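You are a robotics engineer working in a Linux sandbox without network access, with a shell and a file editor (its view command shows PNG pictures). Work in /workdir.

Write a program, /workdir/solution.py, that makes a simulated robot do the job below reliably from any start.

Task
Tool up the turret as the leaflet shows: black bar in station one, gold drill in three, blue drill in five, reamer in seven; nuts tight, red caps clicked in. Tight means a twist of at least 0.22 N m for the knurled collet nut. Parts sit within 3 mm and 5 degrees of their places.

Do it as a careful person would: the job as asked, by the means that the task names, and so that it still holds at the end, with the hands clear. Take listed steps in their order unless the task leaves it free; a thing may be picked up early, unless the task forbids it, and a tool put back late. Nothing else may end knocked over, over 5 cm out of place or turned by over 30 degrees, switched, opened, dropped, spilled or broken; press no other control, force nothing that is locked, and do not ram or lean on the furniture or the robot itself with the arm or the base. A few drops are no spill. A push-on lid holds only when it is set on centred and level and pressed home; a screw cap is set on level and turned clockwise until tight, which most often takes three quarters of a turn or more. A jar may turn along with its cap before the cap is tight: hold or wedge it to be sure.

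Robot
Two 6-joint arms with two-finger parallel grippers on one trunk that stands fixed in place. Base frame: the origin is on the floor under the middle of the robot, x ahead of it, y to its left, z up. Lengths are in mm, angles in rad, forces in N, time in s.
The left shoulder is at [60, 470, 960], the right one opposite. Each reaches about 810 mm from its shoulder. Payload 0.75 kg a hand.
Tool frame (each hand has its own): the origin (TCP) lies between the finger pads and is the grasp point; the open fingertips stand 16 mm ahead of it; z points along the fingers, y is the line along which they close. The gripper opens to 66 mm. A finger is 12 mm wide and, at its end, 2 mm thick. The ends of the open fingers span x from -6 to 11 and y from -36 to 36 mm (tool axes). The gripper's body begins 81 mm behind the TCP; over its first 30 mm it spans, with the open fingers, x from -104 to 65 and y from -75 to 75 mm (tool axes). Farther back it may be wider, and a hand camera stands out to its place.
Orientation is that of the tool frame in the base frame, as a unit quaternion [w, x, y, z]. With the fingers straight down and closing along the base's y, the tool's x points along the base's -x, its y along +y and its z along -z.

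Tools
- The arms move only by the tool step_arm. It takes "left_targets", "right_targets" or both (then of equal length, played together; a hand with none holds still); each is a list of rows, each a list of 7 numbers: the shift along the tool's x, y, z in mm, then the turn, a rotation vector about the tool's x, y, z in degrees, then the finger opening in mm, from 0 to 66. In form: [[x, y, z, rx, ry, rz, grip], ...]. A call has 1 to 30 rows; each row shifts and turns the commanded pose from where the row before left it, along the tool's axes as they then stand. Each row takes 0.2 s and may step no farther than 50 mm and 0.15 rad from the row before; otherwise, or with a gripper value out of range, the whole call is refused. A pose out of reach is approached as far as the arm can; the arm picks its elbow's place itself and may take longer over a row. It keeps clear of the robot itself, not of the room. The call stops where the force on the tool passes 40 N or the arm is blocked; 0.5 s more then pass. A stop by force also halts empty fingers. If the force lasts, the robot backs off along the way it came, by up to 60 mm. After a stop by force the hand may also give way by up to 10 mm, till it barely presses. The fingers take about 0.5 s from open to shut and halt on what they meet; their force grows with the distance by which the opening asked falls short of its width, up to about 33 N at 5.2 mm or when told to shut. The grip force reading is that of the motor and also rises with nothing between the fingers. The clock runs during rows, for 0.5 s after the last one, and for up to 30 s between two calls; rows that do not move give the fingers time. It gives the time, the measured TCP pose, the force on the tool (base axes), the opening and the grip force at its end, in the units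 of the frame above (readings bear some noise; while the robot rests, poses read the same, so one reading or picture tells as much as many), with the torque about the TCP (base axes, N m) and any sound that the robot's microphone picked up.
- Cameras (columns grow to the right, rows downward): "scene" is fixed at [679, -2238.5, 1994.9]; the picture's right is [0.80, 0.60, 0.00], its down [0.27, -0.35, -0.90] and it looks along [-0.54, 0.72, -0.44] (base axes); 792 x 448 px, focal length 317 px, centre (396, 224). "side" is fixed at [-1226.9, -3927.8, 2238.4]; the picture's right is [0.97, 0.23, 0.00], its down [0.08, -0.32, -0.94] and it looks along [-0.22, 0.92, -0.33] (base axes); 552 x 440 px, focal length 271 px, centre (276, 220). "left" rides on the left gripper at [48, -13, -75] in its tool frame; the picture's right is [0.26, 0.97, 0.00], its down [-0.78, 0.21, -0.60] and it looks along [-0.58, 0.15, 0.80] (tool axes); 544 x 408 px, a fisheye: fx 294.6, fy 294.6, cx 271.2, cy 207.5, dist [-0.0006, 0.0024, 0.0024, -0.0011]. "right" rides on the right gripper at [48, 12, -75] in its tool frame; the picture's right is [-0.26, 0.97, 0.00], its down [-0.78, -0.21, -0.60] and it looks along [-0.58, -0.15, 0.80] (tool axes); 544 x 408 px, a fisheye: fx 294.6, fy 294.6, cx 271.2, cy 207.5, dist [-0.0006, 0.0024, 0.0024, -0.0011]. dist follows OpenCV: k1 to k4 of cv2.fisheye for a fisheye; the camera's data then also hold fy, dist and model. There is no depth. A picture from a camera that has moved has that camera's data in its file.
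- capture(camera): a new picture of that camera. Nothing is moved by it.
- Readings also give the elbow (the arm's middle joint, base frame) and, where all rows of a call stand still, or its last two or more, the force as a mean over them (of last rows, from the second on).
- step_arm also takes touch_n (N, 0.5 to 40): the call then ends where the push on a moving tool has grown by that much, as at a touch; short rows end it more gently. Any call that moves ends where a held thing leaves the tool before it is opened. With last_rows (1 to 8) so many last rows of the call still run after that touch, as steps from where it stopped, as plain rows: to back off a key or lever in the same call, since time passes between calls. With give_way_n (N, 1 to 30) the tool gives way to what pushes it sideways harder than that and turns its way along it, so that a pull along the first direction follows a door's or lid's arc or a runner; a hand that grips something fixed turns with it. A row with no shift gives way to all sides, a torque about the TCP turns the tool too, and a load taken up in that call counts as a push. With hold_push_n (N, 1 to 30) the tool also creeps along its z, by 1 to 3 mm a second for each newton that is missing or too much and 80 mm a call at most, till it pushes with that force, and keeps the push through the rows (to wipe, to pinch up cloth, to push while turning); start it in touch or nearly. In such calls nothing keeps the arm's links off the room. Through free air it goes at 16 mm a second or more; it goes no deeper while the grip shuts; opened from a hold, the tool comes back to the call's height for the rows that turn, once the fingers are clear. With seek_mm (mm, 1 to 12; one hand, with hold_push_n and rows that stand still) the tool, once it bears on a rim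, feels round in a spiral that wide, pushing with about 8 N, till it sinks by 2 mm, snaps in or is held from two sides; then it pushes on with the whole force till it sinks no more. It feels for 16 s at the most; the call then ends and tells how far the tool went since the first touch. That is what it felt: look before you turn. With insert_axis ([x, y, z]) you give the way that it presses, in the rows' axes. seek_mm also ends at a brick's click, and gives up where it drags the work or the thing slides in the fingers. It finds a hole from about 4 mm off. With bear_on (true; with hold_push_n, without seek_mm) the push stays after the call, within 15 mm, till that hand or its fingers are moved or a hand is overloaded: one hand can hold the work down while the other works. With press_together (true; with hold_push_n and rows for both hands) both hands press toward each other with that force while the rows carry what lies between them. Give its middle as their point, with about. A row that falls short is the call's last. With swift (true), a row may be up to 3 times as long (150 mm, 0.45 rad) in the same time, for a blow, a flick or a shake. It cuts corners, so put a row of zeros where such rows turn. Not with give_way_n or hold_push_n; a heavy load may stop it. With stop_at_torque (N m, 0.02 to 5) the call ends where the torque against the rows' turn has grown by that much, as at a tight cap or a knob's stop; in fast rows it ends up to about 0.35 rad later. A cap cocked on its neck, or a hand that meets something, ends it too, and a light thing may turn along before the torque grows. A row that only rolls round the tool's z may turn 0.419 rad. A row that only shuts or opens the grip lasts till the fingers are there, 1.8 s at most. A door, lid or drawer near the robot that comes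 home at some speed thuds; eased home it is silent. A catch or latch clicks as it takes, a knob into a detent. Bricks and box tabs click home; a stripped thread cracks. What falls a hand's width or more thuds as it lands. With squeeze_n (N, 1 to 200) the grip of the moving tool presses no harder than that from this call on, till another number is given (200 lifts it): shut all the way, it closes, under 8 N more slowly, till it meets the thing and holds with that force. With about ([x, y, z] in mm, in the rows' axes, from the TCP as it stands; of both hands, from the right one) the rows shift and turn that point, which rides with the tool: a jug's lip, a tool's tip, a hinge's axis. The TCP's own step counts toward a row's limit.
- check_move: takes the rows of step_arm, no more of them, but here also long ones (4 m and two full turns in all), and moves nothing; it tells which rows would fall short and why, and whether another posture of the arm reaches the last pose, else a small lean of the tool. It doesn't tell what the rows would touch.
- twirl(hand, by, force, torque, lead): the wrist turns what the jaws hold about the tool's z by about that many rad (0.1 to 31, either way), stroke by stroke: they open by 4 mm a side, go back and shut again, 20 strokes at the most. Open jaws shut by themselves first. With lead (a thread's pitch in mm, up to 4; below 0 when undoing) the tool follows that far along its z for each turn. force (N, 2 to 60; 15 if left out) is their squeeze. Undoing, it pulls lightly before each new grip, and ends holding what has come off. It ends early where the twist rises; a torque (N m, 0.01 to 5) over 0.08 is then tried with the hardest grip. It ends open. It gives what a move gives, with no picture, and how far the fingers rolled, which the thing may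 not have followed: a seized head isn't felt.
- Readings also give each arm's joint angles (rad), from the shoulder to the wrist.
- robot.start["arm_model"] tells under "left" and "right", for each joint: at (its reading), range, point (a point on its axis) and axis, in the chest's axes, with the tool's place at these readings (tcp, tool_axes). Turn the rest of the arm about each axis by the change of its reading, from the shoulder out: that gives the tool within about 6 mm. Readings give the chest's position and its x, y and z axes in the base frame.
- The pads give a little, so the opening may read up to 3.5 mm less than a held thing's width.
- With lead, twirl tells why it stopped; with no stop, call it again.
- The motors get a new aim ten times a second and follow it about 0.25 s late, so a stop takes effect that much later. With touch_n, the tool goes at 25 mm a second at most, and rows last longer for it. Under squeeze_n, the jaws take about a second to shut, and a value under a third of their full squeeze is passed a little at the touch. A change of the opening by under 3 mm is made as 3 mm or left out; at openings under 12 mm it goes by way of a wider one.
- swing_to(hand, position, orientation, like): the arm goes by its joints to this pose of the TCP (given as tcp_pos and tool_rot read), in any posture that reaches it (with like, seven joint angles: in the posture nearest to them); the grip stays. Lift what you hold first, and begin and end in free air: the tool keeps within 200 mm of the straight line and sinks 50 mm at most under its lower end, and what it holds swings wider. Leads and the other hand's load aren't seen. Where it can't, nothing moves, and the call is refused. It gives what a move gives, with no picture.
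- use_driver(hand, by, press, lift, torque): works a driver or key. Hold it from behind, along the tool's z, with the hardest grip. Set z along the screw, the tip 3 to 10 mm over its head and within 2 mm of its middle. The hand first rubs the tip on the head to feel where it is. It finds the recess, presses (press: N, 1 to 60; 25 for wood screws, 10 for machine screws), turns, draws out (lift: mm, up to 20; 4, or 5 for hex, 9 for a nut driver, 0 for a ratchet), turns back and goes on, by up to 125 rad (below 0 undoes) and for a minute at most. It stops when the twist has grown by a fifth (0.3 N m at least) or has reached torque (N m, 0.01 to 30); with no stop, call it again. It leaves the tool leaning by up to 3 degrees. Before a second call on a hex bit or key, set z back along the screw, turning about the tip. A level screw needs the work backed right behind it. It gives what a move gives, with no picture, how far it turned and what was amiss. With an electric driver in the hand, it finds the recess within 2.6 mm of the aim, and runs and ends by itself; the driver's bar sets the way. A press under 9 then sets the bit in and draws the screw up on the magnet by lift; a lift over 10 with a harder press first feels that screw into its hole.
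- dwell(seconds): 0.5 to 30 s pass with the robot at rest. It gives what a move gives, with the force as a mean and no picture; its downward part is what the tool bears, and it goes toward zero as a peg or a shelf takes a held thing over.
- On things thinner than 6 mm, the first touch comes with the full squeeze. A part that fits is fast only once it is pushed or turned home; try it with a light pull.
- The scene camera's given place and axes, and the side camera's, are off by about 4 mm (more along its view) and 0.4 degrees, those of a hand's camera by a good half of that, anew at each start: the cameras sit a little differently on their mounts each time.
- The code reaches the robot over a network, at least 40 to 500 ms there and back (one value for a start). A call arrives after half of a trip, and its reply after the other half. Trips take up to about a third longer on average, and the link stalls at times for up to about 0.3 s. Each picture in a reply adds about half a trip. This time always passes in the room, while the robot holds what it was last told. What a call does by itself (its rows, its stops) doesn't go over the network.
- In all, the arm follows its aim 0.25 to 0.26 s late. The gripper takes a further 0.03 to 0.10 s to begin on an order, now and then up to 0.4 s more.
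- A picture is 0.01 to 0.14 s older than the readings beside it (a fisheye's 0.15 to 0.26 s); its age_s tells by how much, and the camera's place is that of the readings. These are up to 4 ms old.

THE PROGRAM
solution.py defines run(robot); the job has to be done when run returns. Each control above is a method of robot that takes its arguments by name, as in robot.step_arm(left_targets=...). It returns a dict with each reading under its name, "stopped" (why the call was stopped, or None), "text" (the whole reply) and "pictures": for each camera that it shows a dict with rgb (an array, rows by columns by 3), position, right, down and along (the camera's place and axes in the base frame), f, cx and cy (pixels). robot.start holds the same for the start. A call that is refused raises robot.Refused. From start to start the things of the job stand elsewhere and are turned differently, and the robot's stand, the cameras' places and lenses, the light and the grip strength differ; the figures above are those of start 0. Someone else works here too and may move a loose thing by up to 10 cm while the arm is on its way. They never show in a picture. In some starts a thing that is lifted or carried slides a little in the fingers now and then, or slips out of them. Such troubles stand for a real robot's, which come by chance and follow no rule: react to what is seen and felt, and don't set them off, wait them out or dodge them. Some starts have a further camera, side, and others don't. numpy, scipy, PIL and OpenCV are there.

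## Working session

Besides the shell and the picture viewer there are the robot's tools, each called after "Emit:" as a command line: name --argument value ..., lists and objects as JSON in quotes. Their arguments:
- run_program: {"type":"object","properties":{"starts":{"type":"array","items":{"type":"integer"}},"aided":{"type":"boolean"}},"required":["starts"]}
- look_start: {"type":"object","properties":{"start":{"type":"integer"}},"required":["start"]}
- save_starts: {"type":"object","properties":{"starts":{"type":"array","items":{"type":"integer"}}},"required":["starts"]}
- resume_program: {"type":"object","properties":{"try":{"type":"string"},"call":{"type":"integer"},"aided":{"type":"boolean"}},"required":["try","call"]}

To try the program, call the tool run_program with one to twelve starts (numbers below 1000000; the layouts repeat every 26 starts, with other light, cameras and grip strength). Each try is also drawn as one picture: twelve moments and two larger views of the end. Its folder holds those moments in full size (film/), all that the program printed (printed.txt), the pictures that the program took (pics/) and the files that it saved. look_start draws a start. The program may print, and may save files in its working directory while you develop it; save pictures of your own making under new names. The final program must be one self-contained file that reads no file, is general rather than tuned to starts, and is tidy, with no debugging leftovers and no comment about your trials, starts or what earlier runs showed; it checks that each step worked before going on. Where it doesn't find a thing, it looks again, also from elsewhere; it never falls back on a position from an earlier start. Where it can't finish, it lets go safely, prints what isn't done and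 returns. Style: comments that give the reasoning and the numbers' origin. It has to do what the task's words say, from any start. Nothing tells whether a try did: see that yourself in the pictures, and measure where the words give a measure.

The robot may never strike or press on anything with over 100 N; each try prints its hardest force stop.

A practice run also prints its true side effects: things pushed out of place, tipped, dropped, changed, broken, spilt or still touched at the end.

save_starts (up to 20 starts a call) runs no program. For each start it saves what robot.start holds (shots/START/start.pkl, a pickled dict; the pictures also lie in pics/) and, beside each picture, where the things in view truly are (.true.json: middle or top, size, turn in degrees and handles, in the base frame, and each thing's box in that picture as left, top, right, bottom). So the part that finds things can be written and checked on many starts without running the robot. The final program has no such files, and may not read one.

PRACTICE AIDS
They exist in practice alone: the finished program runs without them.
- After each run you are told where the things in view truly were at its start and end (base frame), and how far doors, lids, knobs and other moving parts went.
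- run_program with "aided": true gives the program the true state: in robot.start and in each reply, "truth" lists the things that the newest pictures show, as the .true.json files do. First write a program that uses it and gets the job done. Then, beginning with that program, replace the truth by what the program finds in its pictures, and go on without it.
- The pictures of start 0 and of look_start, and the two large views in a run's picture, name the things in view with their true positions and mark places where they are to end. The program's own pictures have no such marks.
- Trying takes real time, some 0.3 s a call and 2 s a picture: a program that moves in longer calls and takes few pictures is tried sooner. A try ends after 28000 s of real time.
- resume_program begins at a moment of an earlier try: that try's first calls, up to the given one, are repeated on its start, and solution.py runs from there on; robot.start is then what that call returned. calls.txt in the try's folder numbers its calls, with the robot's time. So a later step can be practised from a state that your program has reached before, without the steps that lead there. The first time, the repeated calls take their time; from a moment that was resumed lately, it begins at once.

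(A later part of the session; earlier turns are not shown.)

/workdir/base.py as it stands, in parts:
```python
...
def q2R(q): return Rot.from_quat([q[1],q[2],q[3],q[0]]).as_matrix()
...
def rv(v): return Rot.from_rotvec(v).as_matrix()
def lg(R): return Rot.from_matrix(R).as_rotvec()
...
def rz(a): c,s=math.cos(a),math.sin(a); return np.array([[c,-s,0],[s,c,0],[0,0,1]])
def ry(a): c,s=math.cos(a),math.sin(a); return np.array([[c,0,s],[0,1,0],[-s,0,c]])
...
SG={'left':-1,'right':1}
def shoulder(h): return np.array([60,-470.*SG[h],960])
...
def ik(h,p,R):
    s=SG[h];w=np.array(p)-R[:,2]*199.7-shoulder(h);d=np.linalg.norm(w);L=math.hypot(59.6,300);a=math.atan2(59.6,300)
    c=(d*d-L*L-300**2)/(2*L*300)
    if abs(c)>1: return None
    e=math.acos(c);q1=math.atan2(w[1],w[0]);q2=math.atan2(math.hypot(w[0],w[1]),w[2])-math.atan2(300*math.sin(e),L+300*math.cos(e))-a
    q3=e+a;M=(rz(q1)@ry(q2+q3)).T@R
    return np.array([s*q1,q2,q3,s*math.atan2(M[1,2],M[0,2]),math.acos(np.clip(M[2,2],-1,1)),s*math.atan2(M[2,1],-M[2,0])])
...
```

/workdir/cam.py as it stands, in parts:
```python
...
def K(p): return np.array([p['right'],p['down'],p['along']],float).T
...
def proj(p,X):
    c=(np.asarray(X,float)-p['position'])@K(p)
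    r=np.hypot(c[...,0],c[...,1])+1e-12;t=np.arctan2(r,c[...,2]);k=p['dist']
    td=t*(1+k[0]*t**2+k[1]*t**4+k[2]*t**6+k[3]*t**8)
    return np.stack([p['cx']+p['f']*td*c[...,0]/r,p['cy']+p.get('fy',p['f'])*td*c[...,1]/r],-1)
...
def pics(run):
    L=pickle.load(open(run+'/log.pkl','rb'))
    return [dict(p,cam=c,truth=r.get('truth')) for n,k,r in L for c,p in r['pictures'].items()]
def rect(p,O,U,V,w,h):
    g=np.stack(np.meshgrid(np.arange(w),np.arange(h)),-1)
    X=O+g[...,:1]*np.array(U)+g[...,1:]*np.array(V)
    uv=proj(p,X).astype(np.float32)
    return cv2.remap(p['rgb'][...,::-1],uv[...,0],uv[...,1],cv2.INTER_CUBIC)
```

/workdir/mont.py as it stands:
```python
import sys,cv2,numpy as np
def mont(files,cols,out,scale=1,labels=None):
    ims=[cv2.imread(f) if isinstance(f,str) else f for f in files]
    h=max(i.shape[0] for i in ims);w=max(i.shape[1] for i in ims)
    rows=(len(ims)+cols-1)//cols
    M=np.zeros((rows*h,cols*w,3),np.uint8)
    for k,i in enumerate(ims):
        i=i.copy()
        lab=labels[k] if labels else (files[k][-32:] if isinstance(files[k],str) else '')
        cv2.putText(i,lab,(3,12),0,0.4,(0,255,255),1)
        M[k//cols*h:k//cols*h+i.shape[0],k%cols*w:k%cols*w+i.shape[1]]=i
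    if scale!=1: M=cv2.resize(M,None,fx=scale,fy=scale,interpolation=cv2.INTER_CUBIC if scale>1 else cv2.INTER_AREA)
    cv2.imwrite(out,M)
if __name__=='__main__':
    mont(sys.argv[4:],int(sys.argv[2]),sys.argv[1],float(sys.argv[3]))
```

View /workdir/v/a.png

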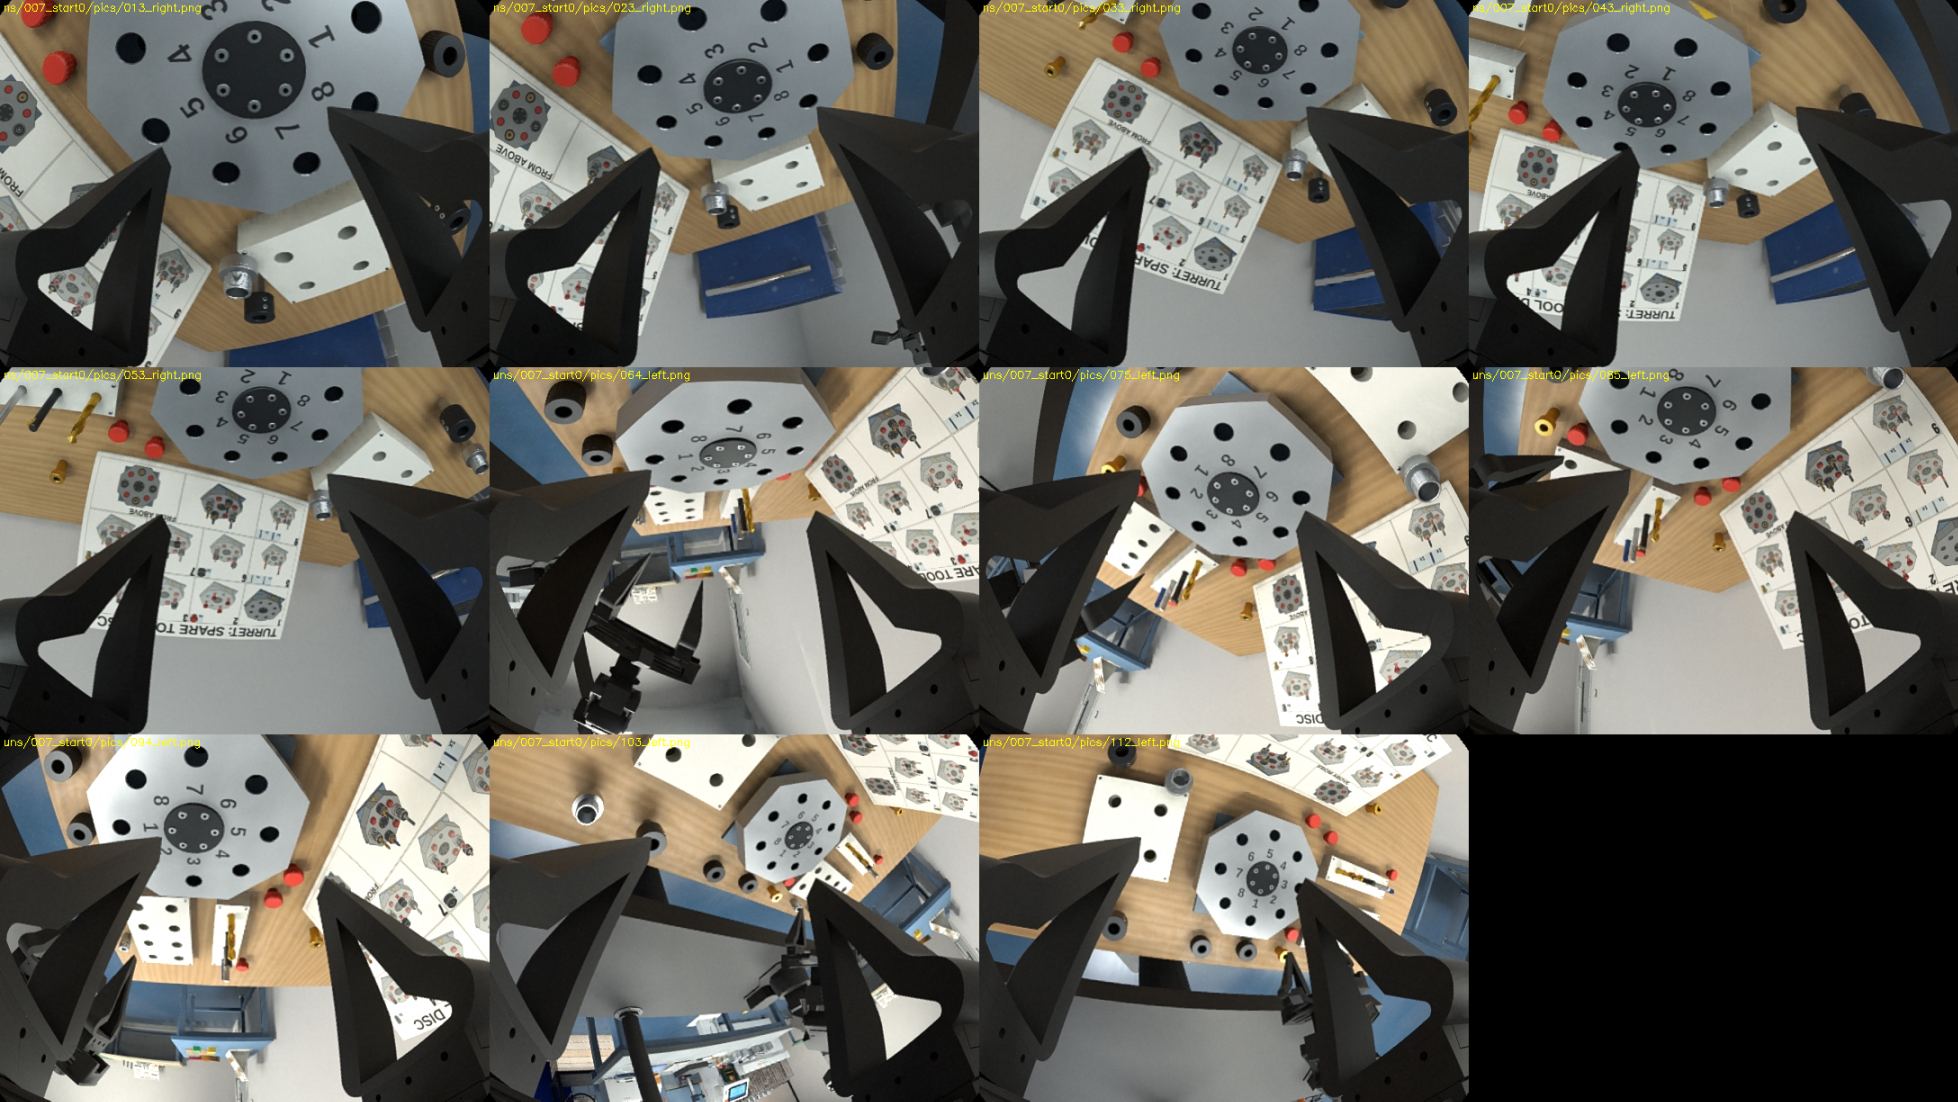

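```bash
cd /workdir; python3 - <<'E'
import pickle,re
from base import *
for run in ('007_start0','005_start0'):
  L=pickle.load(open(f'runs/{run}/log.pkl','rb'))
  c=0
  for i,(n,k,r) in enumerate(L):
    if n=='step_arm':
        ex=[l for l in r['text'].split('\n') if not re.match(r'(time|left_|right_|chest|(left|right) joints allow)',l)]
        if ex and c<6: print(i,r['stopped'],ex,[a for a in r if not re.match(r'(time|left_|right_|chest|(left|right) joints allow)',a)]);c+=1
E
cut -c1-110 runs/007_start0/printed.txt | sed -n 15,28p;  python3 mont.py v/a.png 2 1.8 runs/007_start0/pics/013_right.png runs/007_start0/pics/075_left.png $(ls runs/007_start3/pics/*t.png | sed -n '5p;30p')
```

```text
45 None ['right hand out of reach, approached as far as the arm can: row 3 (row 3: joint 6 at its end (1 is at the shoulder); short by 7.0 mm and 0.14 rad)'] ['stopped', 'text', 'right hand out of reach, approached as far as the arm can', 'truth', 'pictures']
47 None ['right hand out of reach, approached as far as the arm can: row 1 (row 1: joint 6 at its end (1 is at the shoulder); short by 7.0 mm and 0.07 rad)'] ['stopped', 'text', 'right hand out of reach, approached as far as the arm can', 'truth', 'pictures']
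68 None ['left hand out of reach, approached as far as the arm can: row 7 (row 7: the arm would meet the other arm; short by 6.0 mm and 0.07 rad)'] ['stopped', 'text', 'left hand out of reach, approached as far as the arm can', 'truth', 'pictures']
70 None ['left hand out of reach, approached as far as the arm can: row 4 (row 4: the arm is stretched; short by 7.0 mm and 0.052 rad)'] ['stopped', 'text', 'left hand out of reach, approached as far as the arm can', 'truth', 'pictures']
74 None ['left hand out of reach, approached as far as the arm can: row 3 (row 3: the arm is stretched; short by 14.0 mm and 0.052 rad)'] ['stopped', 'text', 'left hand out of reach, approached as far as the arm can', 'truth', 'pictures']
80 None ['left hand out of reach, approached as far as the arm can: row 2 (row 2: the arm is stretched; short by 10.0 mm and 0.14 rad)'] ['stopped', 'text', 'left hand out of reach, approached as far as the arm can', 'truth', 'pictures']
4 None ['right hand out of reach, approached as far as the arm can: row 1 (row 1: the arm is stretched; short by 11.0 mm and 0.0 rad)'] ['stopped', 'text', 'right hand out of reach, approached as far as the arm can', 'pictures']
6 None ['right hand out of reach, approached as far as the arm can: row 1 (row 1: the arm is stretched; short by 35.0 mm and 0.052 rad)'] ['stopped', 'text', 'right hand out of reach, approached as far as the arm can', 'pictures']
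13 None ['right hand out of reach, approached as far as the arm can: row 1 (row 1: joint 2 at its end (1 is at the shoulder); short by 5.0 mm and 0.017 rad)'] ['stopped', 'text', 'right hand out of reach, approached as far as the arm can', 'pictures']
25 None ['left hand out of reach, approached as far as the arm can: row 4 (row 4: the arm is stretched; short by 35.0 mm and 0.0 rad)'] ['stopped', 'text', 'left hand out of reach, approached as far as the arm can', 'pictures']
27 None ['left hand out of reach, approached as far as the arm can: row 1 (row 1: the arm is stretched; short by 36.0 mm and 0.0 rad)'] ['stopped', 'text', 'left hand out of reach, approached as far as the arm can', 'pictures']
31 None ['left hand out of reach, approached as far as the arm can: row 1 (row 1: the arm is stretched; short by 25.0 mm and 0.0 rad)'] ['stopped', 'text', 'left hand out of reach, approached as far as the arm can', 'pictures']
go right [ 379.3  -131.59 1045.73] err [-0.1   2.19 -5.43] [-0.56  0.69 -0.43] None F [6.2, 9.1, 2.1] t 53.8 w
go right [452.17 -96.03 953.71] err [-2.07  0.93 -1.31] [-0.    0.35 -0.44] None F [-12.4, -10.8, -3.5] t 56.9
go right [ 342.79 -115.44  973.  ] err [ 2.61  1.34 -6.6 ] [-0.34  0.29  0.2 ] None F [7.9, 10.1, 0.5] t 60.1 
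go right [ 371.31 -141.27 1003.31] err [-1.11  3.37 -4.11] [-0.22  0.42  0.33] None F [6.8, 8.2, 1.3] t 63.0 w
go right [ 310.89 -102.31  973.26] err [ 2.71 -0.09  4.14] [ 0.53 -0.38 -0.92] None F [-0.1, 0.8, 3.6] t 66.0 
go right [ 409.63 -220.57  971.62] err [-3.53  0.17 -0.52] [ 0.04  0.4  -0.49] None F [-8.2, -4.5, -2.3] t 69.
go right [ 398.68 -153.36  980.62] err [ 0.72 -3.24  0.08] [-0.1   0.23  0.09] None F [-8.7, -9.6, -3.7] t 74.
go right [ 338.37 -154.17 1042.92] err [ 2.03  1.37 -4.62] [-0.47  0.29 -0.07] None F [8.0, 9.1, 3.4] t 76.9 w
go right [ 361.77 -144.5  1015.9 ] err [ 2.03  0.1  -3.7 ] [-0.35  0.6  -0.66] None F [7.1, 7.4, 1.3] t 80.2 w
go right [ 352.36 -117.11  912.73] err [ 1.64 -2.99  0.27] [-0.29 -0.2  -0.23] None F [-3.2, -9.0, 0.2] t 85.2
go right [ 405.72 -241.07 1039.03] err [ -50.32  112.67 -118.23] [-56.21 -31.4  149.92] None F [-3.7, -4.6, -2
go right [ 280. -480. 1020.] err [ 81.7 357.1 -88.9] [ 28.3  -25.59 -88.52] None F [-4.8, -8.3, -0.3] t 89.3 w
go left [336.96 -16.6  971.99] err [1.44 1.4  2.01] [ 0.17 -0.05 -0.29] None F [-9.8, 18.6, -5.2] t 93.5 w 66.
go left [399.33  96.35 926.82] err [ 0.37 -3.05  1.38] [-0.29 -0.13 -0.18] None F [3.7, -3.6, 1.6] t 98.3 w 66
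```

View /workdir/v/a.png

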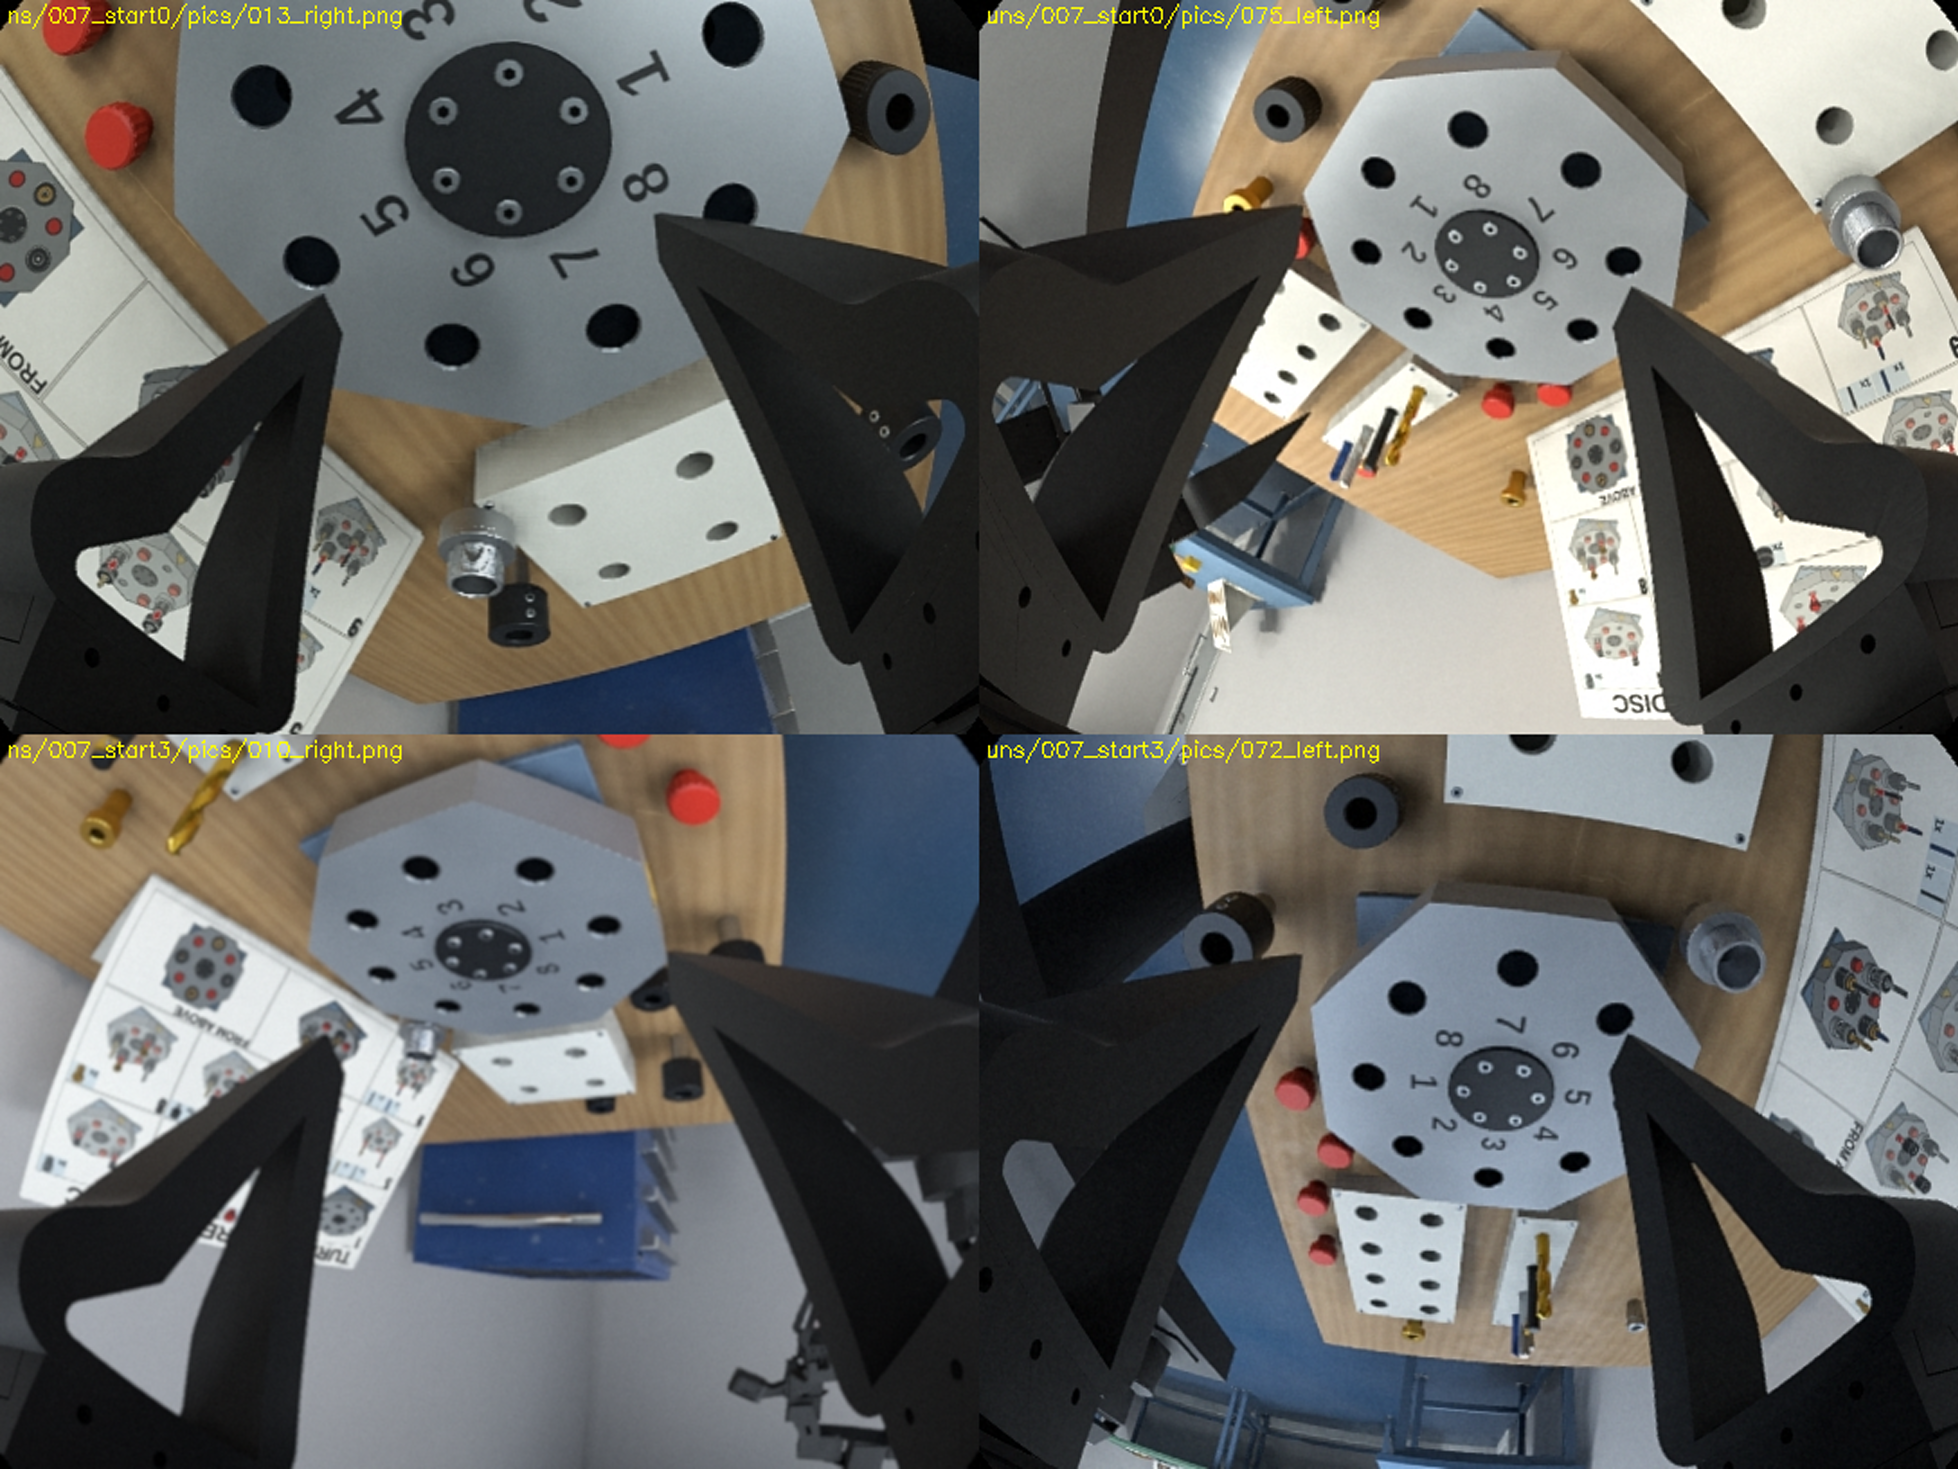

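```bash
cd /workdir; cat >> cam.py <<'E'
def top(p,z,c,half=200,res=0.5,grid=0):
    n=int(2*half/res)
    im=rect(p,np.array([c[0]+half,c[1]+half,z]),[0,-res,0],[-res,0,0],n,n)
    if grid:
        for k in range(-half,half+1,grid):
            i=int((half-k)/res)
            for j in range(-half,half+1,grid):
                cv2.drawMarker(im,(i,int((half-j)/res)),(0,255,255),cv2.MARKER_CROSS,5)
            cv2.putText(im,str(k),(i-10,10),0,0.35,(0,255,255));cv2.putText(im,str(k),(0,i+3),0,0.35,(0,255,255))
    return im
E
python3 - <<'E'
from cam import *
from mont import mont
P=pics('runs/007_start3')
print(len(P))
ims=[top(P[i],792,(545,22),150,0.8,50) for i in range(4,48,3)]
mont(ims,5,'v/a.png',1,[str(i) for i in range(4,48,3)])
E
```

```text
48
```

View /workdir/v/a.png

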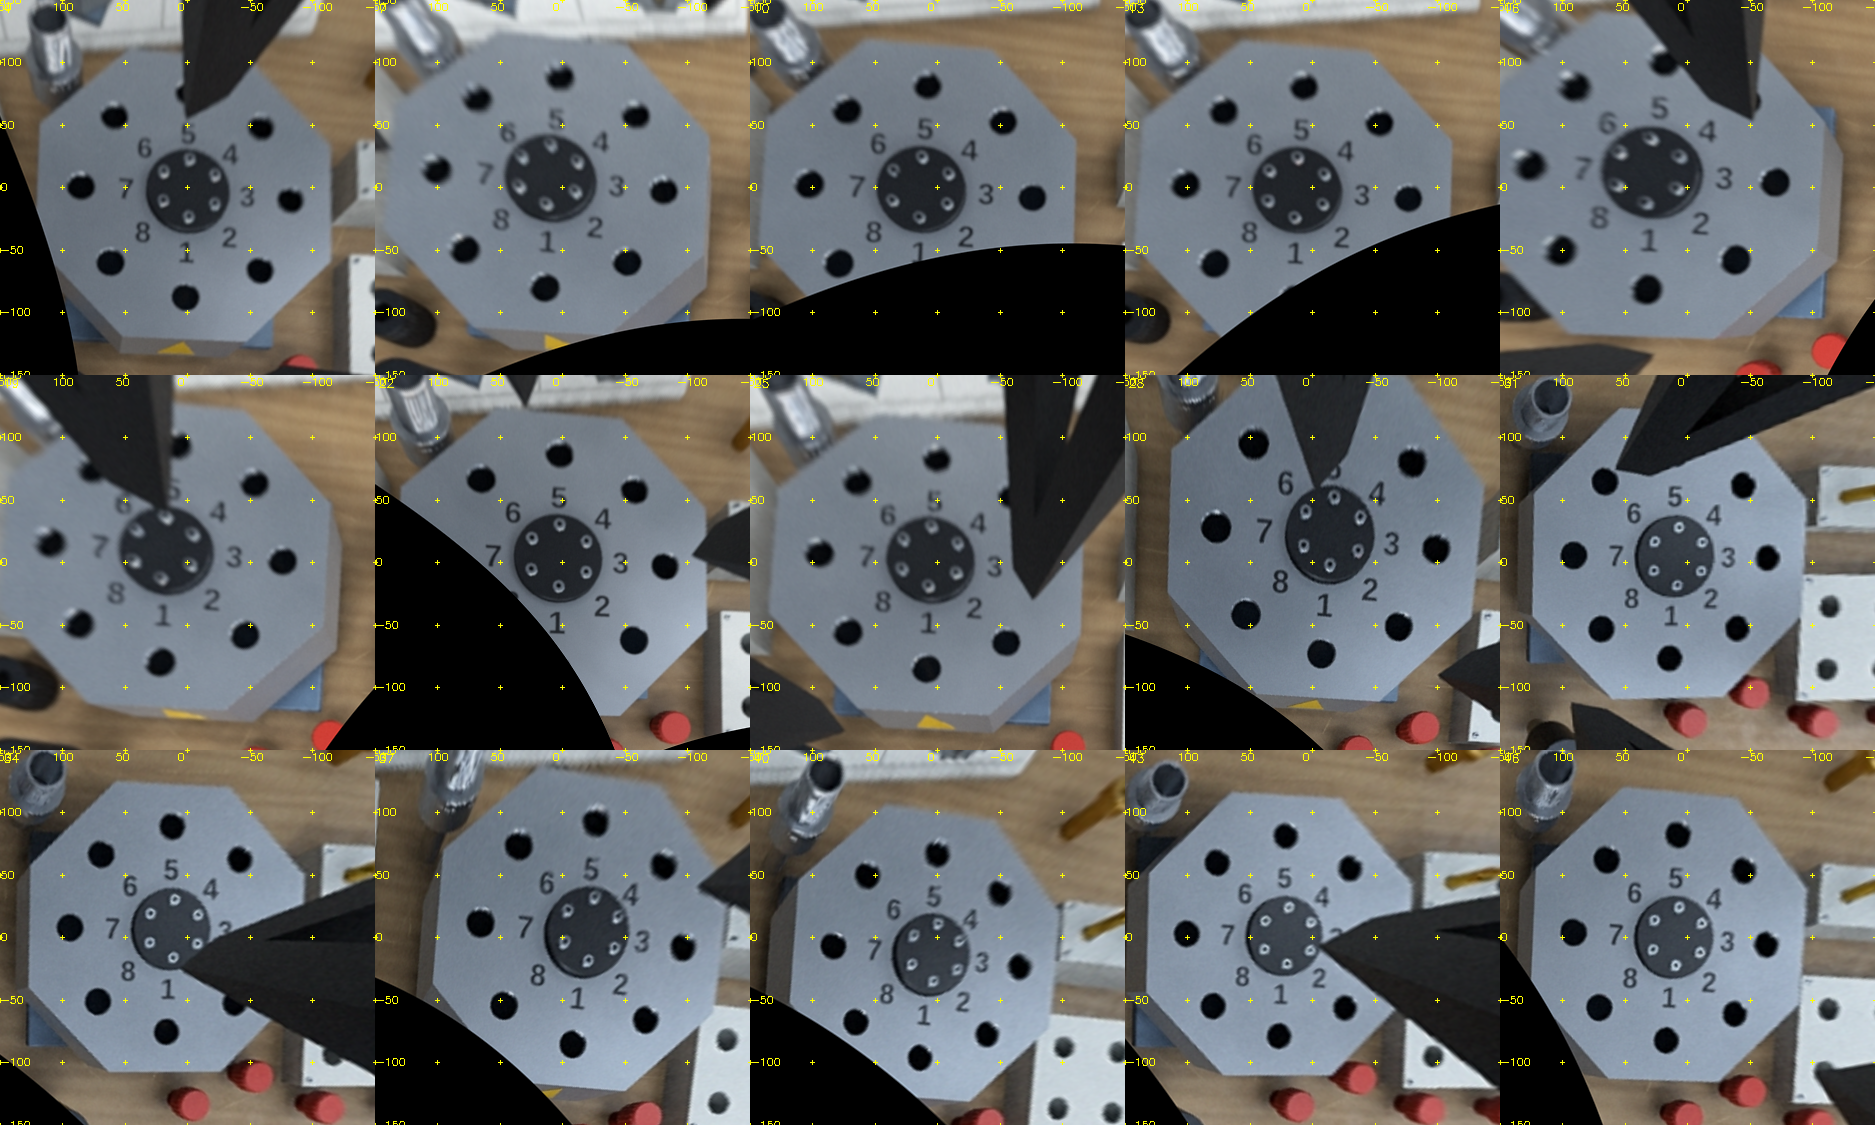

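```bash
cd /workdir; cat > pnp0.py <<'E'
from cam import *
from base import *
from scipy.optimize import least_squares
from mont import mont
RS=82;ZT=792
def moved(p,x):
    R=rv(x[3:])@K(p);return dict(p,position=p['position']+x[:3],right=R[:,0],down=R[:,1],along=R[:,2])
def blobs(p,T):
    im=top(p,ZT,T,150,0.5);g=im.astype(np.float32).mean(2)
    valid=g>0
    m=np.median(g[200:400,200:400][valid[200:400,200:400]]) if valid[200:400,200:400].any() else 0
    n,lab,st,ce=cv2.connectedComponentsWithStats((g<0.5*m).astype(np.uint8))
    out=[]
    for i in range(1,n):
        a=st[i,4]/4
        if 200<a<500 and a*4/(st[i,2]*st[i,3])>0.68 and 0.7<st[i,2]/st[i,3]<1.4: out.append([T[0]+150-ce[i,1]*.5,T[1]+150-ce[i,0]*.5,ZT])
    return np.array(out).reshape(-1,3)
def solve(p,T):
    H=np.array([[T[0]-RS*math.cos(k*math.pi/4),T[1]-RS*math.sin(k*math.pi/4),ZT] for k in range(8)])
    q=p
    for it in range(3):
        B=blobs(q,T)
        if len(B)<4: return None
        D=np.linalg.norm(B[:,None]-H,axis=2);j=D.argmin(1);k=D.min(1)<(32 if it==0 else 6)
        if k.sum()<5: return None
        uv=proj(q,B[k]);X=H[j[k]]
        r=least_squares(lambda x:np.r_[(proj(moved(p,x),X)-uv).ravel(),x[:3]/50,x[3:]/0.3],np.zeros(6),loss='soft_l1',f_scale=0.5)
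        q=moved(p,r.x)
    q['x']=r.x;q['rms']=np.sqrt(np.mean(r.fun**2));q['n']=k.sum()
    return q
if __name__=='__main__':
    out={}
    for run,T in (('007_start0',(445,-72.5)),('007_start3',(545,27.5)),('007_start8',(445,127.5))):
        L=pickle.load(open(f'runs/{run}/log.pkl','rb'));Q=[]
        for n,k,r in L:
            if n!='capture': continue
            h=k['camera'];p=r['pictures'][h];q=solve(p,T)
            if q is None: continue
            q.update(h=h,q=r[h+'_joint angles'],tcp=np.array(r[h+'_tcp_pos']),R=q2R(r[h+'_tool_rot']),p0=p,T=T,F=r[h+'_contact_force'])
            Rt=rv(q['x'][3:]);t=q['position']+Rt@(q['tcp']-p['position'])-q['tcp']
            if len(Q)%3==0: print(h[0],q['n'],'%.2f'%q['rms'],'dtcp',t.round(0),'rot',np.degrees(q['x'][3:]).round(1),'tool',np.degrees(q['R'].T@q['x'][3:]).round(1),np.array(q['q']))
            Q.append(q)
        out[run]=Q;print()
    pickle.dump(out,open('pnp0.pkl','wb'))
E
python3 pnp0.py
```

```text
r 7 0.07 dtcp [  4.   5. -11.] rot [-0.8 -0.4  0.3] tool [-0.  -0.7 -0.7] [ 1.21  0.23  0.    1.68 -0.41  1.    2.44]
r 5 0.08 dtcp [  2.   8. -10.] rot [-0.1 -0.1  0.6] tool [ 0.1  0.1 -0.6] [ 0.79  0.8   0.    0.86  0.01  1.45 -0.5 ]
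r 8 0.08 dtcp [  3.  11. -11.] rot [-0.2  0.1  0.8] tool [-0.3  0.  -0.7] [ 0.62 -0.18  0.    2.    0.17  0.93 -1.05]
r 7 0.08 dtcp [  5.   9. -11.] rot [-0.2 -0.3  0.6] tool [ 0.2 -0.  -0.7] [0.84 0.01 0.   1.91 0.02 0.95 0.02]
r 5 0.08 dtcp [  2.   9. -11.] rot [-0.2 -0.3  0.5] tool [ 0.3  0.  -0.6] [ 0.75  0.61  0.    1.04  0.05  1.39 -0.33]
r 7 0.07 dtcp [  5.   8. -10.] rot [-0.2 -0.3  0.7] tool [ 0.  -0.  -0.7] [ 0.99  0.08  0.    1.81 -0.08  0.85  0.18]
r 7 0.07 dtcp [  4.   8. -12.] rot [-0.2 -0.4  0.5] tool [ 0.3 -0.3 -0.6] [ 0.86  0.15  0.    1.45 -0.03  1.45  0.56]
l 6 0.10 dtcp [ 3.  8. -8.] rot [-1.7  2.1  4.4] tool [ 2.   1.5 -4.5] [ 1.05  0.81  0.    0.61 -0.01  1.7   0.8 ]
l 6 0.13 dtcp [ 8.  9. -4.] rot [-2.6  3.   6.3] tool [ 0.6 -1.3 -7.3] [ 0.79  0.34  0.    1.83  0.46  0.52 -0.31]
l 6 0.10 dtcp [ 2.  6. -7.] rot [-3.   2.4  4.6] tool [ 2.  -0.7 -5.6] [ 0.97  0.73  0.    0.85 -0.16  1.26 -0.17]
l 6 0.10 dtcp [ 1.  6. -7.] rot [-3.2  2.9  4.4] tool [ 1.6 -1.3 -5.8] [ 0.93  0.54  0.    1.   -0.05  1.17 -0.37]
l 8 0.09 dtcp [ 2.  5. -6.] rot [-3.   2.8  4.8] tool [ 1.2 -2.2 -5.9] [ 0.82  0.42  0.    1.22  0.12  1.16 -0.7 ]
l 8 0.09 dtcp [-1.  3. -9.] rot [-2.9  2.   3.6] tool [-0.  -2.9 -4.2] [ 0.86  0.75  0.    0.44 -0.09  1.8  -1.4 ]
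l 8 0.08 dtcp [-2.  4. -6.] rot [-2.5  2.3  3. ] tool [-1.7 -2.5 -3.5] [ 0.55  0.69  0.    0.31  0.33  1.99 -1.9 ]

r 7 0.11 dtcp [  4.   6. -14.] rot [-2.4 -2.4  1.6] tool [-1.3 -2.3 -2.7] [ 1.1   0.73  0.    0.84 -0.34  1.29  2.26]
r 8 0.11 dtcp [  6.  11. -14.] rot [-3.  -2.4  2.4] tool [ 1.8 -0.4 -4.2] [ 0.89  0.22  0.    1.67 -0.21  0.69  0.52]
r 6 0.11 dtcp [  6.   9. -14.] rot [-3.2 -2.3  1.6] tool [ 2.7 -0.7 -3.2] [ 0.86  0.53  0.    1.07 -0.19  1.09  0.47]
r 6 0.11 dtcp [  6.  10. -14.] rot [-3.1 -2.4  1.7] tool [ 2.6 -0.1 -3.4] [ 0.87  0.48  0.    1.15 -0.22  1.04  0.26]
r 7 0.11 dtcp [  2.  15. -17.] rot [-3.3 -1.8  3. ] tool [ 0.5  1.5 -4.6] [ 0.59  0.12  0.    1.89  0.55  0.45 -0.58]
r 7 0.13 dtcp [  1.   9. -15.] rot [-2.8 -2.4  2.3] tool [-1.  -1.3 -4. ] [ 0.97  0.67  0.    1.17 -0.47  0.74  2.41]
r 5 0.12 dtcp [  6.  11. -14.] rot [-3.1 -2.1  2.8] tool [ 1.5 -0.8 -4.3] [ 0.83  0.22  0.    1.8  -0.28  0.63  0.82]
l 7 0.10 dtcp [-0. 10. -9.] rot [-3.2  3.3  1. ] tool [ 3.   3.5 -1.1] [ 0.78  0.76  0.    0.7  -0.06  1.64  0.81]
l 6 0.11 dtcp [ 2. 10. -4.] rot [-4.1  1.8  1.5] tool [ 2.9 -3.1 -2. ] [ 0.53  0.9   0.    0.64  0.18  1.46 -0.66]
l 6 0.10 dtcp [-0.  7. -7.] rot [-3.9  1.9  0.4] tool [ 3.9 -1.7 -0.8] [ 0.53  0.66  0.    0.68  0.07  1.71 -0.3 ]
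l 8 0.10 dtcp [  4.  16. -11.] rot [-2.9  2.6  3.9] tool [ 0.7  0.5 -5.4] [ 0.75  0.12  0.    1.89 -0.29  0.46  0.17]
l 7 0.10 dtcp [ 7. 10. -5.] rot [-3.2  2.   4.1] tool [ 1.1 -1.9 -5.2] [ 0.62  0.09  0.    1.96  0.41  0.66 -0.56]
l 7 0.12 dtcp [  2.  14. -11.] rot [-2.8  3.6  1.3] tool [ 2.2  3.3 -2.6] [ 0.89  0.92  0.    0.58 -0.15  1.32  0.89]

r 6 0.06 dtcp [ 2. 10. -3.] rot [ 2.4 -0.7  0.7] tool [-2.5  0.1 -0.7] [0.82 0.49 0.   1.16 0.24 1.15 0.97]
r 8 0.09 dtcp [ 0. 12. -4.] rot [2.8 0.1 1.1] tool [ 0.5 -2.9 -0.6] [ 0.94  0.3   0.    1.39  0.14  1.06 -0.99]
r 6 0.07 dtcp [-1.  9. -6.] rot [2.1 0.2 1.7] tool [-2.4 -1.1 -0.7] [ 1.09  0.62  0.    0.91 -0.18  1.16  0.45]
r 6 0.08 dtcp [-2.  8. -8.] rot [0.7 1.1 1.3] tool [-1.   1.4 -0.4] [ 1.23  0.75  0.    1.04 -0.61  0.99  1.66]
r 6 0.08 dtcp [ 3. 13. -3.] rot [ 3.3 -0.2  0.5] tool [-0.2 -3.2 -0.9] [ 0.85  0.54  0.    1.19  0.35  1.21 -0.76]
r 6 0.08 dtcp [-1. 11. -5.] rot [ 2.8 -0.3  1.6] tool [-1.5 -2.6 -1.1] [ 0.85  0.68  0.    0.75  0.06  1.37 -0.27]
r 7 0.06 dtcp [ 0. 10. -5.] rot [1.8 0.1 0.7] tool [-1.8 -0.7  0.1] [ 1.1   0.25  0.    1.71 -0.26  0.67  0.8 ]
r 6 0.07 dtcp [ 4. 10. -3.] rot [ 2.3 -0.7 -0.2] tool [-1.4 -2.   0.2] [1.05 0.13 0.   1.83 0.23 0.57 0.27]
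l 8 0.09 dtcp [  2.  10. -10.] rot [-1.4  3.4 -0.3] tool [3.6 0.4 0.4] [ 0.69  0.51  0.    0.93 -0.    1.75 -0.4 ]
l 6 0.08 dtcp [ 2.  7. -7.] rot [-2.3  2.7  1.2] tool [ 3.1 -1.  -1.9] [ 0.45  0.33  0.    1.63  0.21  1.04 -0.76]
l 8 0.08 dtcp [  2.   8. -10.] rot [-1.7  3.3  0.2] tool [3.7 0.6 0.2] [ 0.63  0.23  0.    1.33 -0.    1.71 -0.33]
l 7 0.10 dtcp [  4.  13. -12.] rot [-0.4  3.6  1.2] tool [ 0.5  3.3 -1.7] [ 0.81 -0.    0.    1.76 -0.09  1.14  0.7 ]
l 6 0.08 dtcp [ 2.  4. -7.] rot [-3.   2.2  0.9] tool [ 2.8 -2.  -1.8] [ 0.26  0.16  0.    1.72  0.27  1.1  -1.03]
```

```bash
cd /workdir; cat > fit0.py <<'E'
from pnp0 import *
import sys
D=pickle.load(open('pnp0.pkl','rb'))
def frames(h,q):
    s=SG[h];o=shoulder(h);R1=rz(s*q[0]);R2=R1@ry(q[1]);e=o+R2@[59.6,0,300];R3=R2@ry(q[2]);w=e+R3@[0,0,300];R4=R3@rz(s*q[3]);R5=R4@ry(q[4]);R6=R5@rz(s*q[5])
    return [o,o,e,w,w,w],[s*R1[:,2],R2[:,1],R3[:,1],s*R4[:,2],R5[:,1],s*R6[:,2]],w+R6[:,2]*199.7,R6
G=[(run,h) for run in D for h in SG]
obs=[]
for run in D:
    for q in D[run]:
        T=q['T'];H=np.array([[-math.cos(k*math.pi/4),-math.sin(k*math.pi/4),0] for k in range(8)])
        uv=proj(q,H*RS+[*T,ZT]);k=(uv[:,0]>0)&(uv[:,0]<544)&(uv[:,1]>0)&(uv[:,1]<408)
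        qq=ik(q['h'],q['tcp'],q['R'])
        if qq is None or abs(qq[4]-q['q'][5])>0.05: qq=np.array(q['q'])[[0,1,3,4,5,6]]
        P,A,t,R=frames(q['h'],qq)
        J=np.array([np.r_[np.cross(a,q['tcp']-p),a] for p,a in zip(P,A)]).T
        g=np.array([0,0,-1.])
        m=[(P[2],1.0),((P[2]+P[3])/2,0.8),(P[3],0.4),(t-R[:,2]*110,1.0)]
        tau=np.array([sum(np.cross(c-P[j],g*w)@A[j] for c,w in m[(0,0,1,3,3,3)[j]:]) for j in range(6)])/1000
        obs.append((G.index((run,q['h'])),q,H[k],uv[k],J,tau,qq))
def model(x,o,mode):
    gi,q,H,uv,J,tau,qq=o;y=x[4+6+gi*24:][:24]
    d=J@(y[:6]+(x[4:10]*tau if 'c' in mode else 0)+(y[18:24]*tau if 'C' in mode else 0))
    if 'b' in mode: d=d+np.r_[y[12:15]+np.cross(y[15:18],q['tcp']-shoulder(q['h'])),y[15:18]]
    p=q['p0'];Rt=rv(d[3:]);c=q['tcp']+d[:3]+Rt@(p['position']-q['tcp']+q['R']@y[6:9]);R=Rt@K(p)@rv(y[9:12])
    return dict(p,position=c,right=R[:,0],down=R[:,1],along=R[:,2]),d
def res(x,mode):
    r=[]
    for o in obs:
        p,_=model(x,o,mode);T=o[1]['T']
        r.append((proj(p,o[2]*x[0]+[T[0]+x[1],T[1]+x[2],x[3]])-o[3]).ravel())
    Y=x[10:].reshape(-1,24)
    return np.concatenate(r+[(Y/np.array([.05]*6+[2]*3+[.004]*3+[5]*3+[.03]*3+[.05]*6)).ravel()*0.5,x[4:10]/0.3])
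for mode in sys.argv[1:]:
    x0=np.r_[82,0,0,792,np.zeros(6+24*len(G))]
    r=least_squares(res,x0,args=(mode,),x_scale='jac',max_nfev=8)
    x=r.x;n=sum(o[3].size for o in obs)
    print(mode,'rms',np.sqrt(np.mean(r.fun[:n]**2)),x[:4],np.degrees(x[4:10]))
    for g,y in zip(G,x[10:].reshape(-1,24)): print(g,np.degrees(y[:6]).round(1),y[6:9].round(1),np.degrees(y[9:12]).round(1),y[12:15].round(1),np.degrees(y[15:]).round(1))
    E=[]
    for o in obs:
        p,d=model(x,o,mode);T=o[1]['T'];c=np.array([T[0]+x[1],T[1]+x[2],x[3]])
        q=o[1];Rm=K(q)@K(p).T
        E.append(np.r_[np.degrees(lg(Rm)),(p['position']-c)@K(p)-(q['position']-[*T,ZT])@K(q)*x[0]/RS,d[:3]])
    print(np.std(E,0))
E
time python3 fit0.py n c cb cC
```

```text
n rms 0.35137728084610287 [ 82.98  -0.46  -8.53 799.83] [-0. -0. -0.  0. -0. -0.]
('007_start0', 'left') [-1.  -0.2  0.2  3.  -0.3  3.7] [-1.5  1.1 -2.3] [-0.3  0.1 -0.1] [ 0. -0. -0.] [ 0. -0. -0. -0. -0.  0. -0. -0.  0.]
('007_start0', 'right') [-0.1  0.2 -0.2 -0.2  0.4 -0.6] [-1.  -1.3 -0.2] [-0.2  0.1  0.1] [ 0. -0.  0.] [-0.  0. -0.  0.  0.  0.  0.  0.  0.]
('007_start3', 'left') [-1.8  0.1  0.   5.1 -0.1 -0.5] [ 1.5  0.5 -3.6] [-0.3  0.3  0.1] [-0.  0. -0.] [-0.  0. -0. -0.  0. -0.  0. -0. -0.]
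('007_start3', 'right') [ 0.9  0.3 -0.1 -3.   0.4 -1.1] [-1.7 -2.1  3.2] [ 0.  -0.2 -0.1] [ 0. -0. -0.] [-0.  0.  0.  0.  0. -0. -0.  0. -0.]
('007_start8', 'left') [-1.5  0.1 -0.5  3.2  2.2 -0.9] [-3.8  1.3 -0.2] [-0.1  0.2  0.2] [-0. -0. -0.] [-0. -0.  0. -0. -0.  0. -0.  0.  0.]
('007_start8', 'right') [-0.6  0.1  0.1  2.4 -1.3 -2.6] [ 1.8  0.6 -6.1] [-0.7  0.   0.2] [0. 0. 0.] [0. 0. 0. 0. 0. 0. 0. 0. 0.]
[0.21 0.18 0.14 0.35 0.4  0.49 2.6  2.3  2.5 ]
c rms 0.3398825761320459 [ 82.94  -1.21  -8.5  802.46] [ 0.    0.06  0.31 -2.39 -2.69  0.  ]
('007_start0', 'left') [-0.9 -0.3 -0.   3.  -0.2  3.8] [-1.6  1.2 -3.8] [-0.3  0.1 -0.1] [ 0.  0. -0.] [-0. -0.  0.  0.  0. -0. -0.  0. -0.]
('007_start0', 'right') [-0.   0.1 -0.4 -0.2  0.5 -0.6] [-1.1 -1.1 -1.9] [-0.2  0.1  0.1] [-0. -0. -0.] [ 0. -0. -0. -0.  0. -0. -0. -0.  0.]
('007_start3', 'left') [-1.8 -0.1 -0.1  5.1  0.  -0.4] [ 1.4  0.4 -5.1] [-0.2  0.3  0.2] [ 0. -0. -0.] [ 0. -0.  0.  0.  0. -0. -0.  0. -0.]
('007_start3', 'right') [ 0.9  0.2 -0.3 -3.   0.5 -1.1] [-2.1 -1.9  1.7] [ 0.1 -0.3 -0.1] [ 0.  0. -0.] [-0. -0. -0.  0.  0.  0. -0.  0. -0.]
('007_start8', 'left') [-1.4 -0.1 -0.7  3.2  2.3 -0.9] [-3.5  1.1 -1.7] [-0.1  0.2  0.2] [-0.  0.  0.] [ 0.  0. -0.  0. -0.  0.  0. -0. -0.]
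('007_start8', 'right') [-0.6 -0.1 -0.1  2.4 -1.2 -2.5] [ 1.3  0.8 -7.5] [-0.6  0.   0.1] [0. 0. 0.] [0. 0. 0. 0. 0. 0. 0. 0. 0.]
[0.19 0.19 0.14 0.34 0.38 0.48 2.64 2.33 2.49]
cb rms 0.16672824135984923 [ 82.97   0.06  -8.89 800.74] [-0.   -0.06  0.15 -0.33 -0.19  0.  ]
('007_start0', 'left') [-0.7 -0.  -0.   3.  -0.4  3.8] [-1.5  1.2 -1.7] [-0.3  0.1 -0. ] [-0.6  0.1  1.5] [ 0.1 -0.1  0.3 -0.  -0.   0.   0.   0.  -0. ]
('007_start0', 'right') [ 0.   0.5 -0.4 -0.2  0.5 -0.5] [-0.9 -1.1 -0.7] [-0.3  0.1  0.1] [ 1.  -1.3 -0.9] [ 0.1 -0.2  0.  -0.  -0.  -0.  -0.   0.   0. ]
('007_start3', 'left') [-1.3  0.5 -0.1  5.1 -0.2 -0.3] [ 0.4  1.3 -2.8] [-0.   0.2  0.2] [-1.9  0.5 -0. ] [-0.  -0.5  0.5 -0.   0.  -0.   0.  -0.   0. ]
('007_start3', 'right') [ 0.6  0.8 -0.4 -3.   0.5 -1.1] [-1.6 -2.3  1.7] [ 0.  -0.2 -0.1] [ 0.8  0.3 -0.9] [ 0.1 -0.4  0.2 -0.  -0.   0.  -0.   0.  -0. ]
('007_start8', 'left') [-0.7  0.7 -0.5  3.3  2.3 -0.6] [-2.6  0.4 -0.2] [-0.3  0.2  0.2] [6.  2.7 1. ] [-0.4 -0.4  0.3  0.  -0.   0.   0.   0.  -0. ]
('007_start8', 'right') [-0.7  0.3 -0.2  2.3 -1.6 -2.5] [-0.5 -0.  -4.2] [-0.3  0.1  0. ] [-5.3 -2.3 -0.7] [ 0.2 -0.1 -0.2  0.   0.   0.   0.   0.   0. ]
[0.1  0.09 0.05 0.18 0.18 0.28 2.04 2.09 2.9 ]
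cC rms 0.26631340319228536 [ 82.96  -0.46  -8.71 801.69] [-0.    0.03 -0.07 -3.07 -1.42 -0.  ]
('007_start0', 'left') [-0.9 -0.5  0.1  3.  -0.3  3.8] [-1.7  1.3 -2.4] [-0.3  0.1 -0. ] [ 0.  0. -0.] [-0.   0.  -0.  -0.   0.1  0.4  2.4 -0.5 -0. ]
('007_start0', 'right') [-0.1  0.1 -0.5 -0.2  0.5 -0.7] [-0.9 -1.1 -0.7] [-0.3  0.1  0.1] [-0.  0. -0.] [-0.   0.   0.  -0.  -0.   0.4  2.6  0.9  0. ]
('007_start3', 'left') [-1.8 -0.1  0.5  5.1 -0.1 -0.4] [ 1.   0.7 -4.5] [-0.1  0.3  0.2] [ 0.  0. -0.] [ 0.   0.  -0.  -0.   0.1 -0.6  1.3 -0.5  0. ]
('007_start3', 'right') [ 0.8  0.7 -0.6 -3.   0.6 -1.1] [-1.5 -2.1  1.6] [ 0.  -0.2 -0.1] [0. 0. 0.] [-0.  -0.  -0.  -0.  -0.2  0.2  1.3  0.5 -0. ]
('007_start8', 'left') [-1.5  0.6 -0.4  3.3  2.3 -1.1] [-3.2  0.6 -1.8] [-0.2  0.3  0.2] [-0.  0.  0.] [  0.   -0.   -0.    0.   -0.3  -0.7 -10.4   1.4  -0. ]
('007_start8', 'right') [-0.6 -0.9  0.5  2.4 -1.4 -2.4] [ 0.3  0.3 -6. ] [-0.4  0.1  0.1] [-0.  0.  0.] [ 0.   0.   0.  -0.   0.4  0.3  2.5 -2.   0. ]
[0.18 0.16 0.12 0.25 0.27 0.37 2.3  2.14 2.66]
real	0m23.480s
user	0m25.289s
sys	0m0.144s
```

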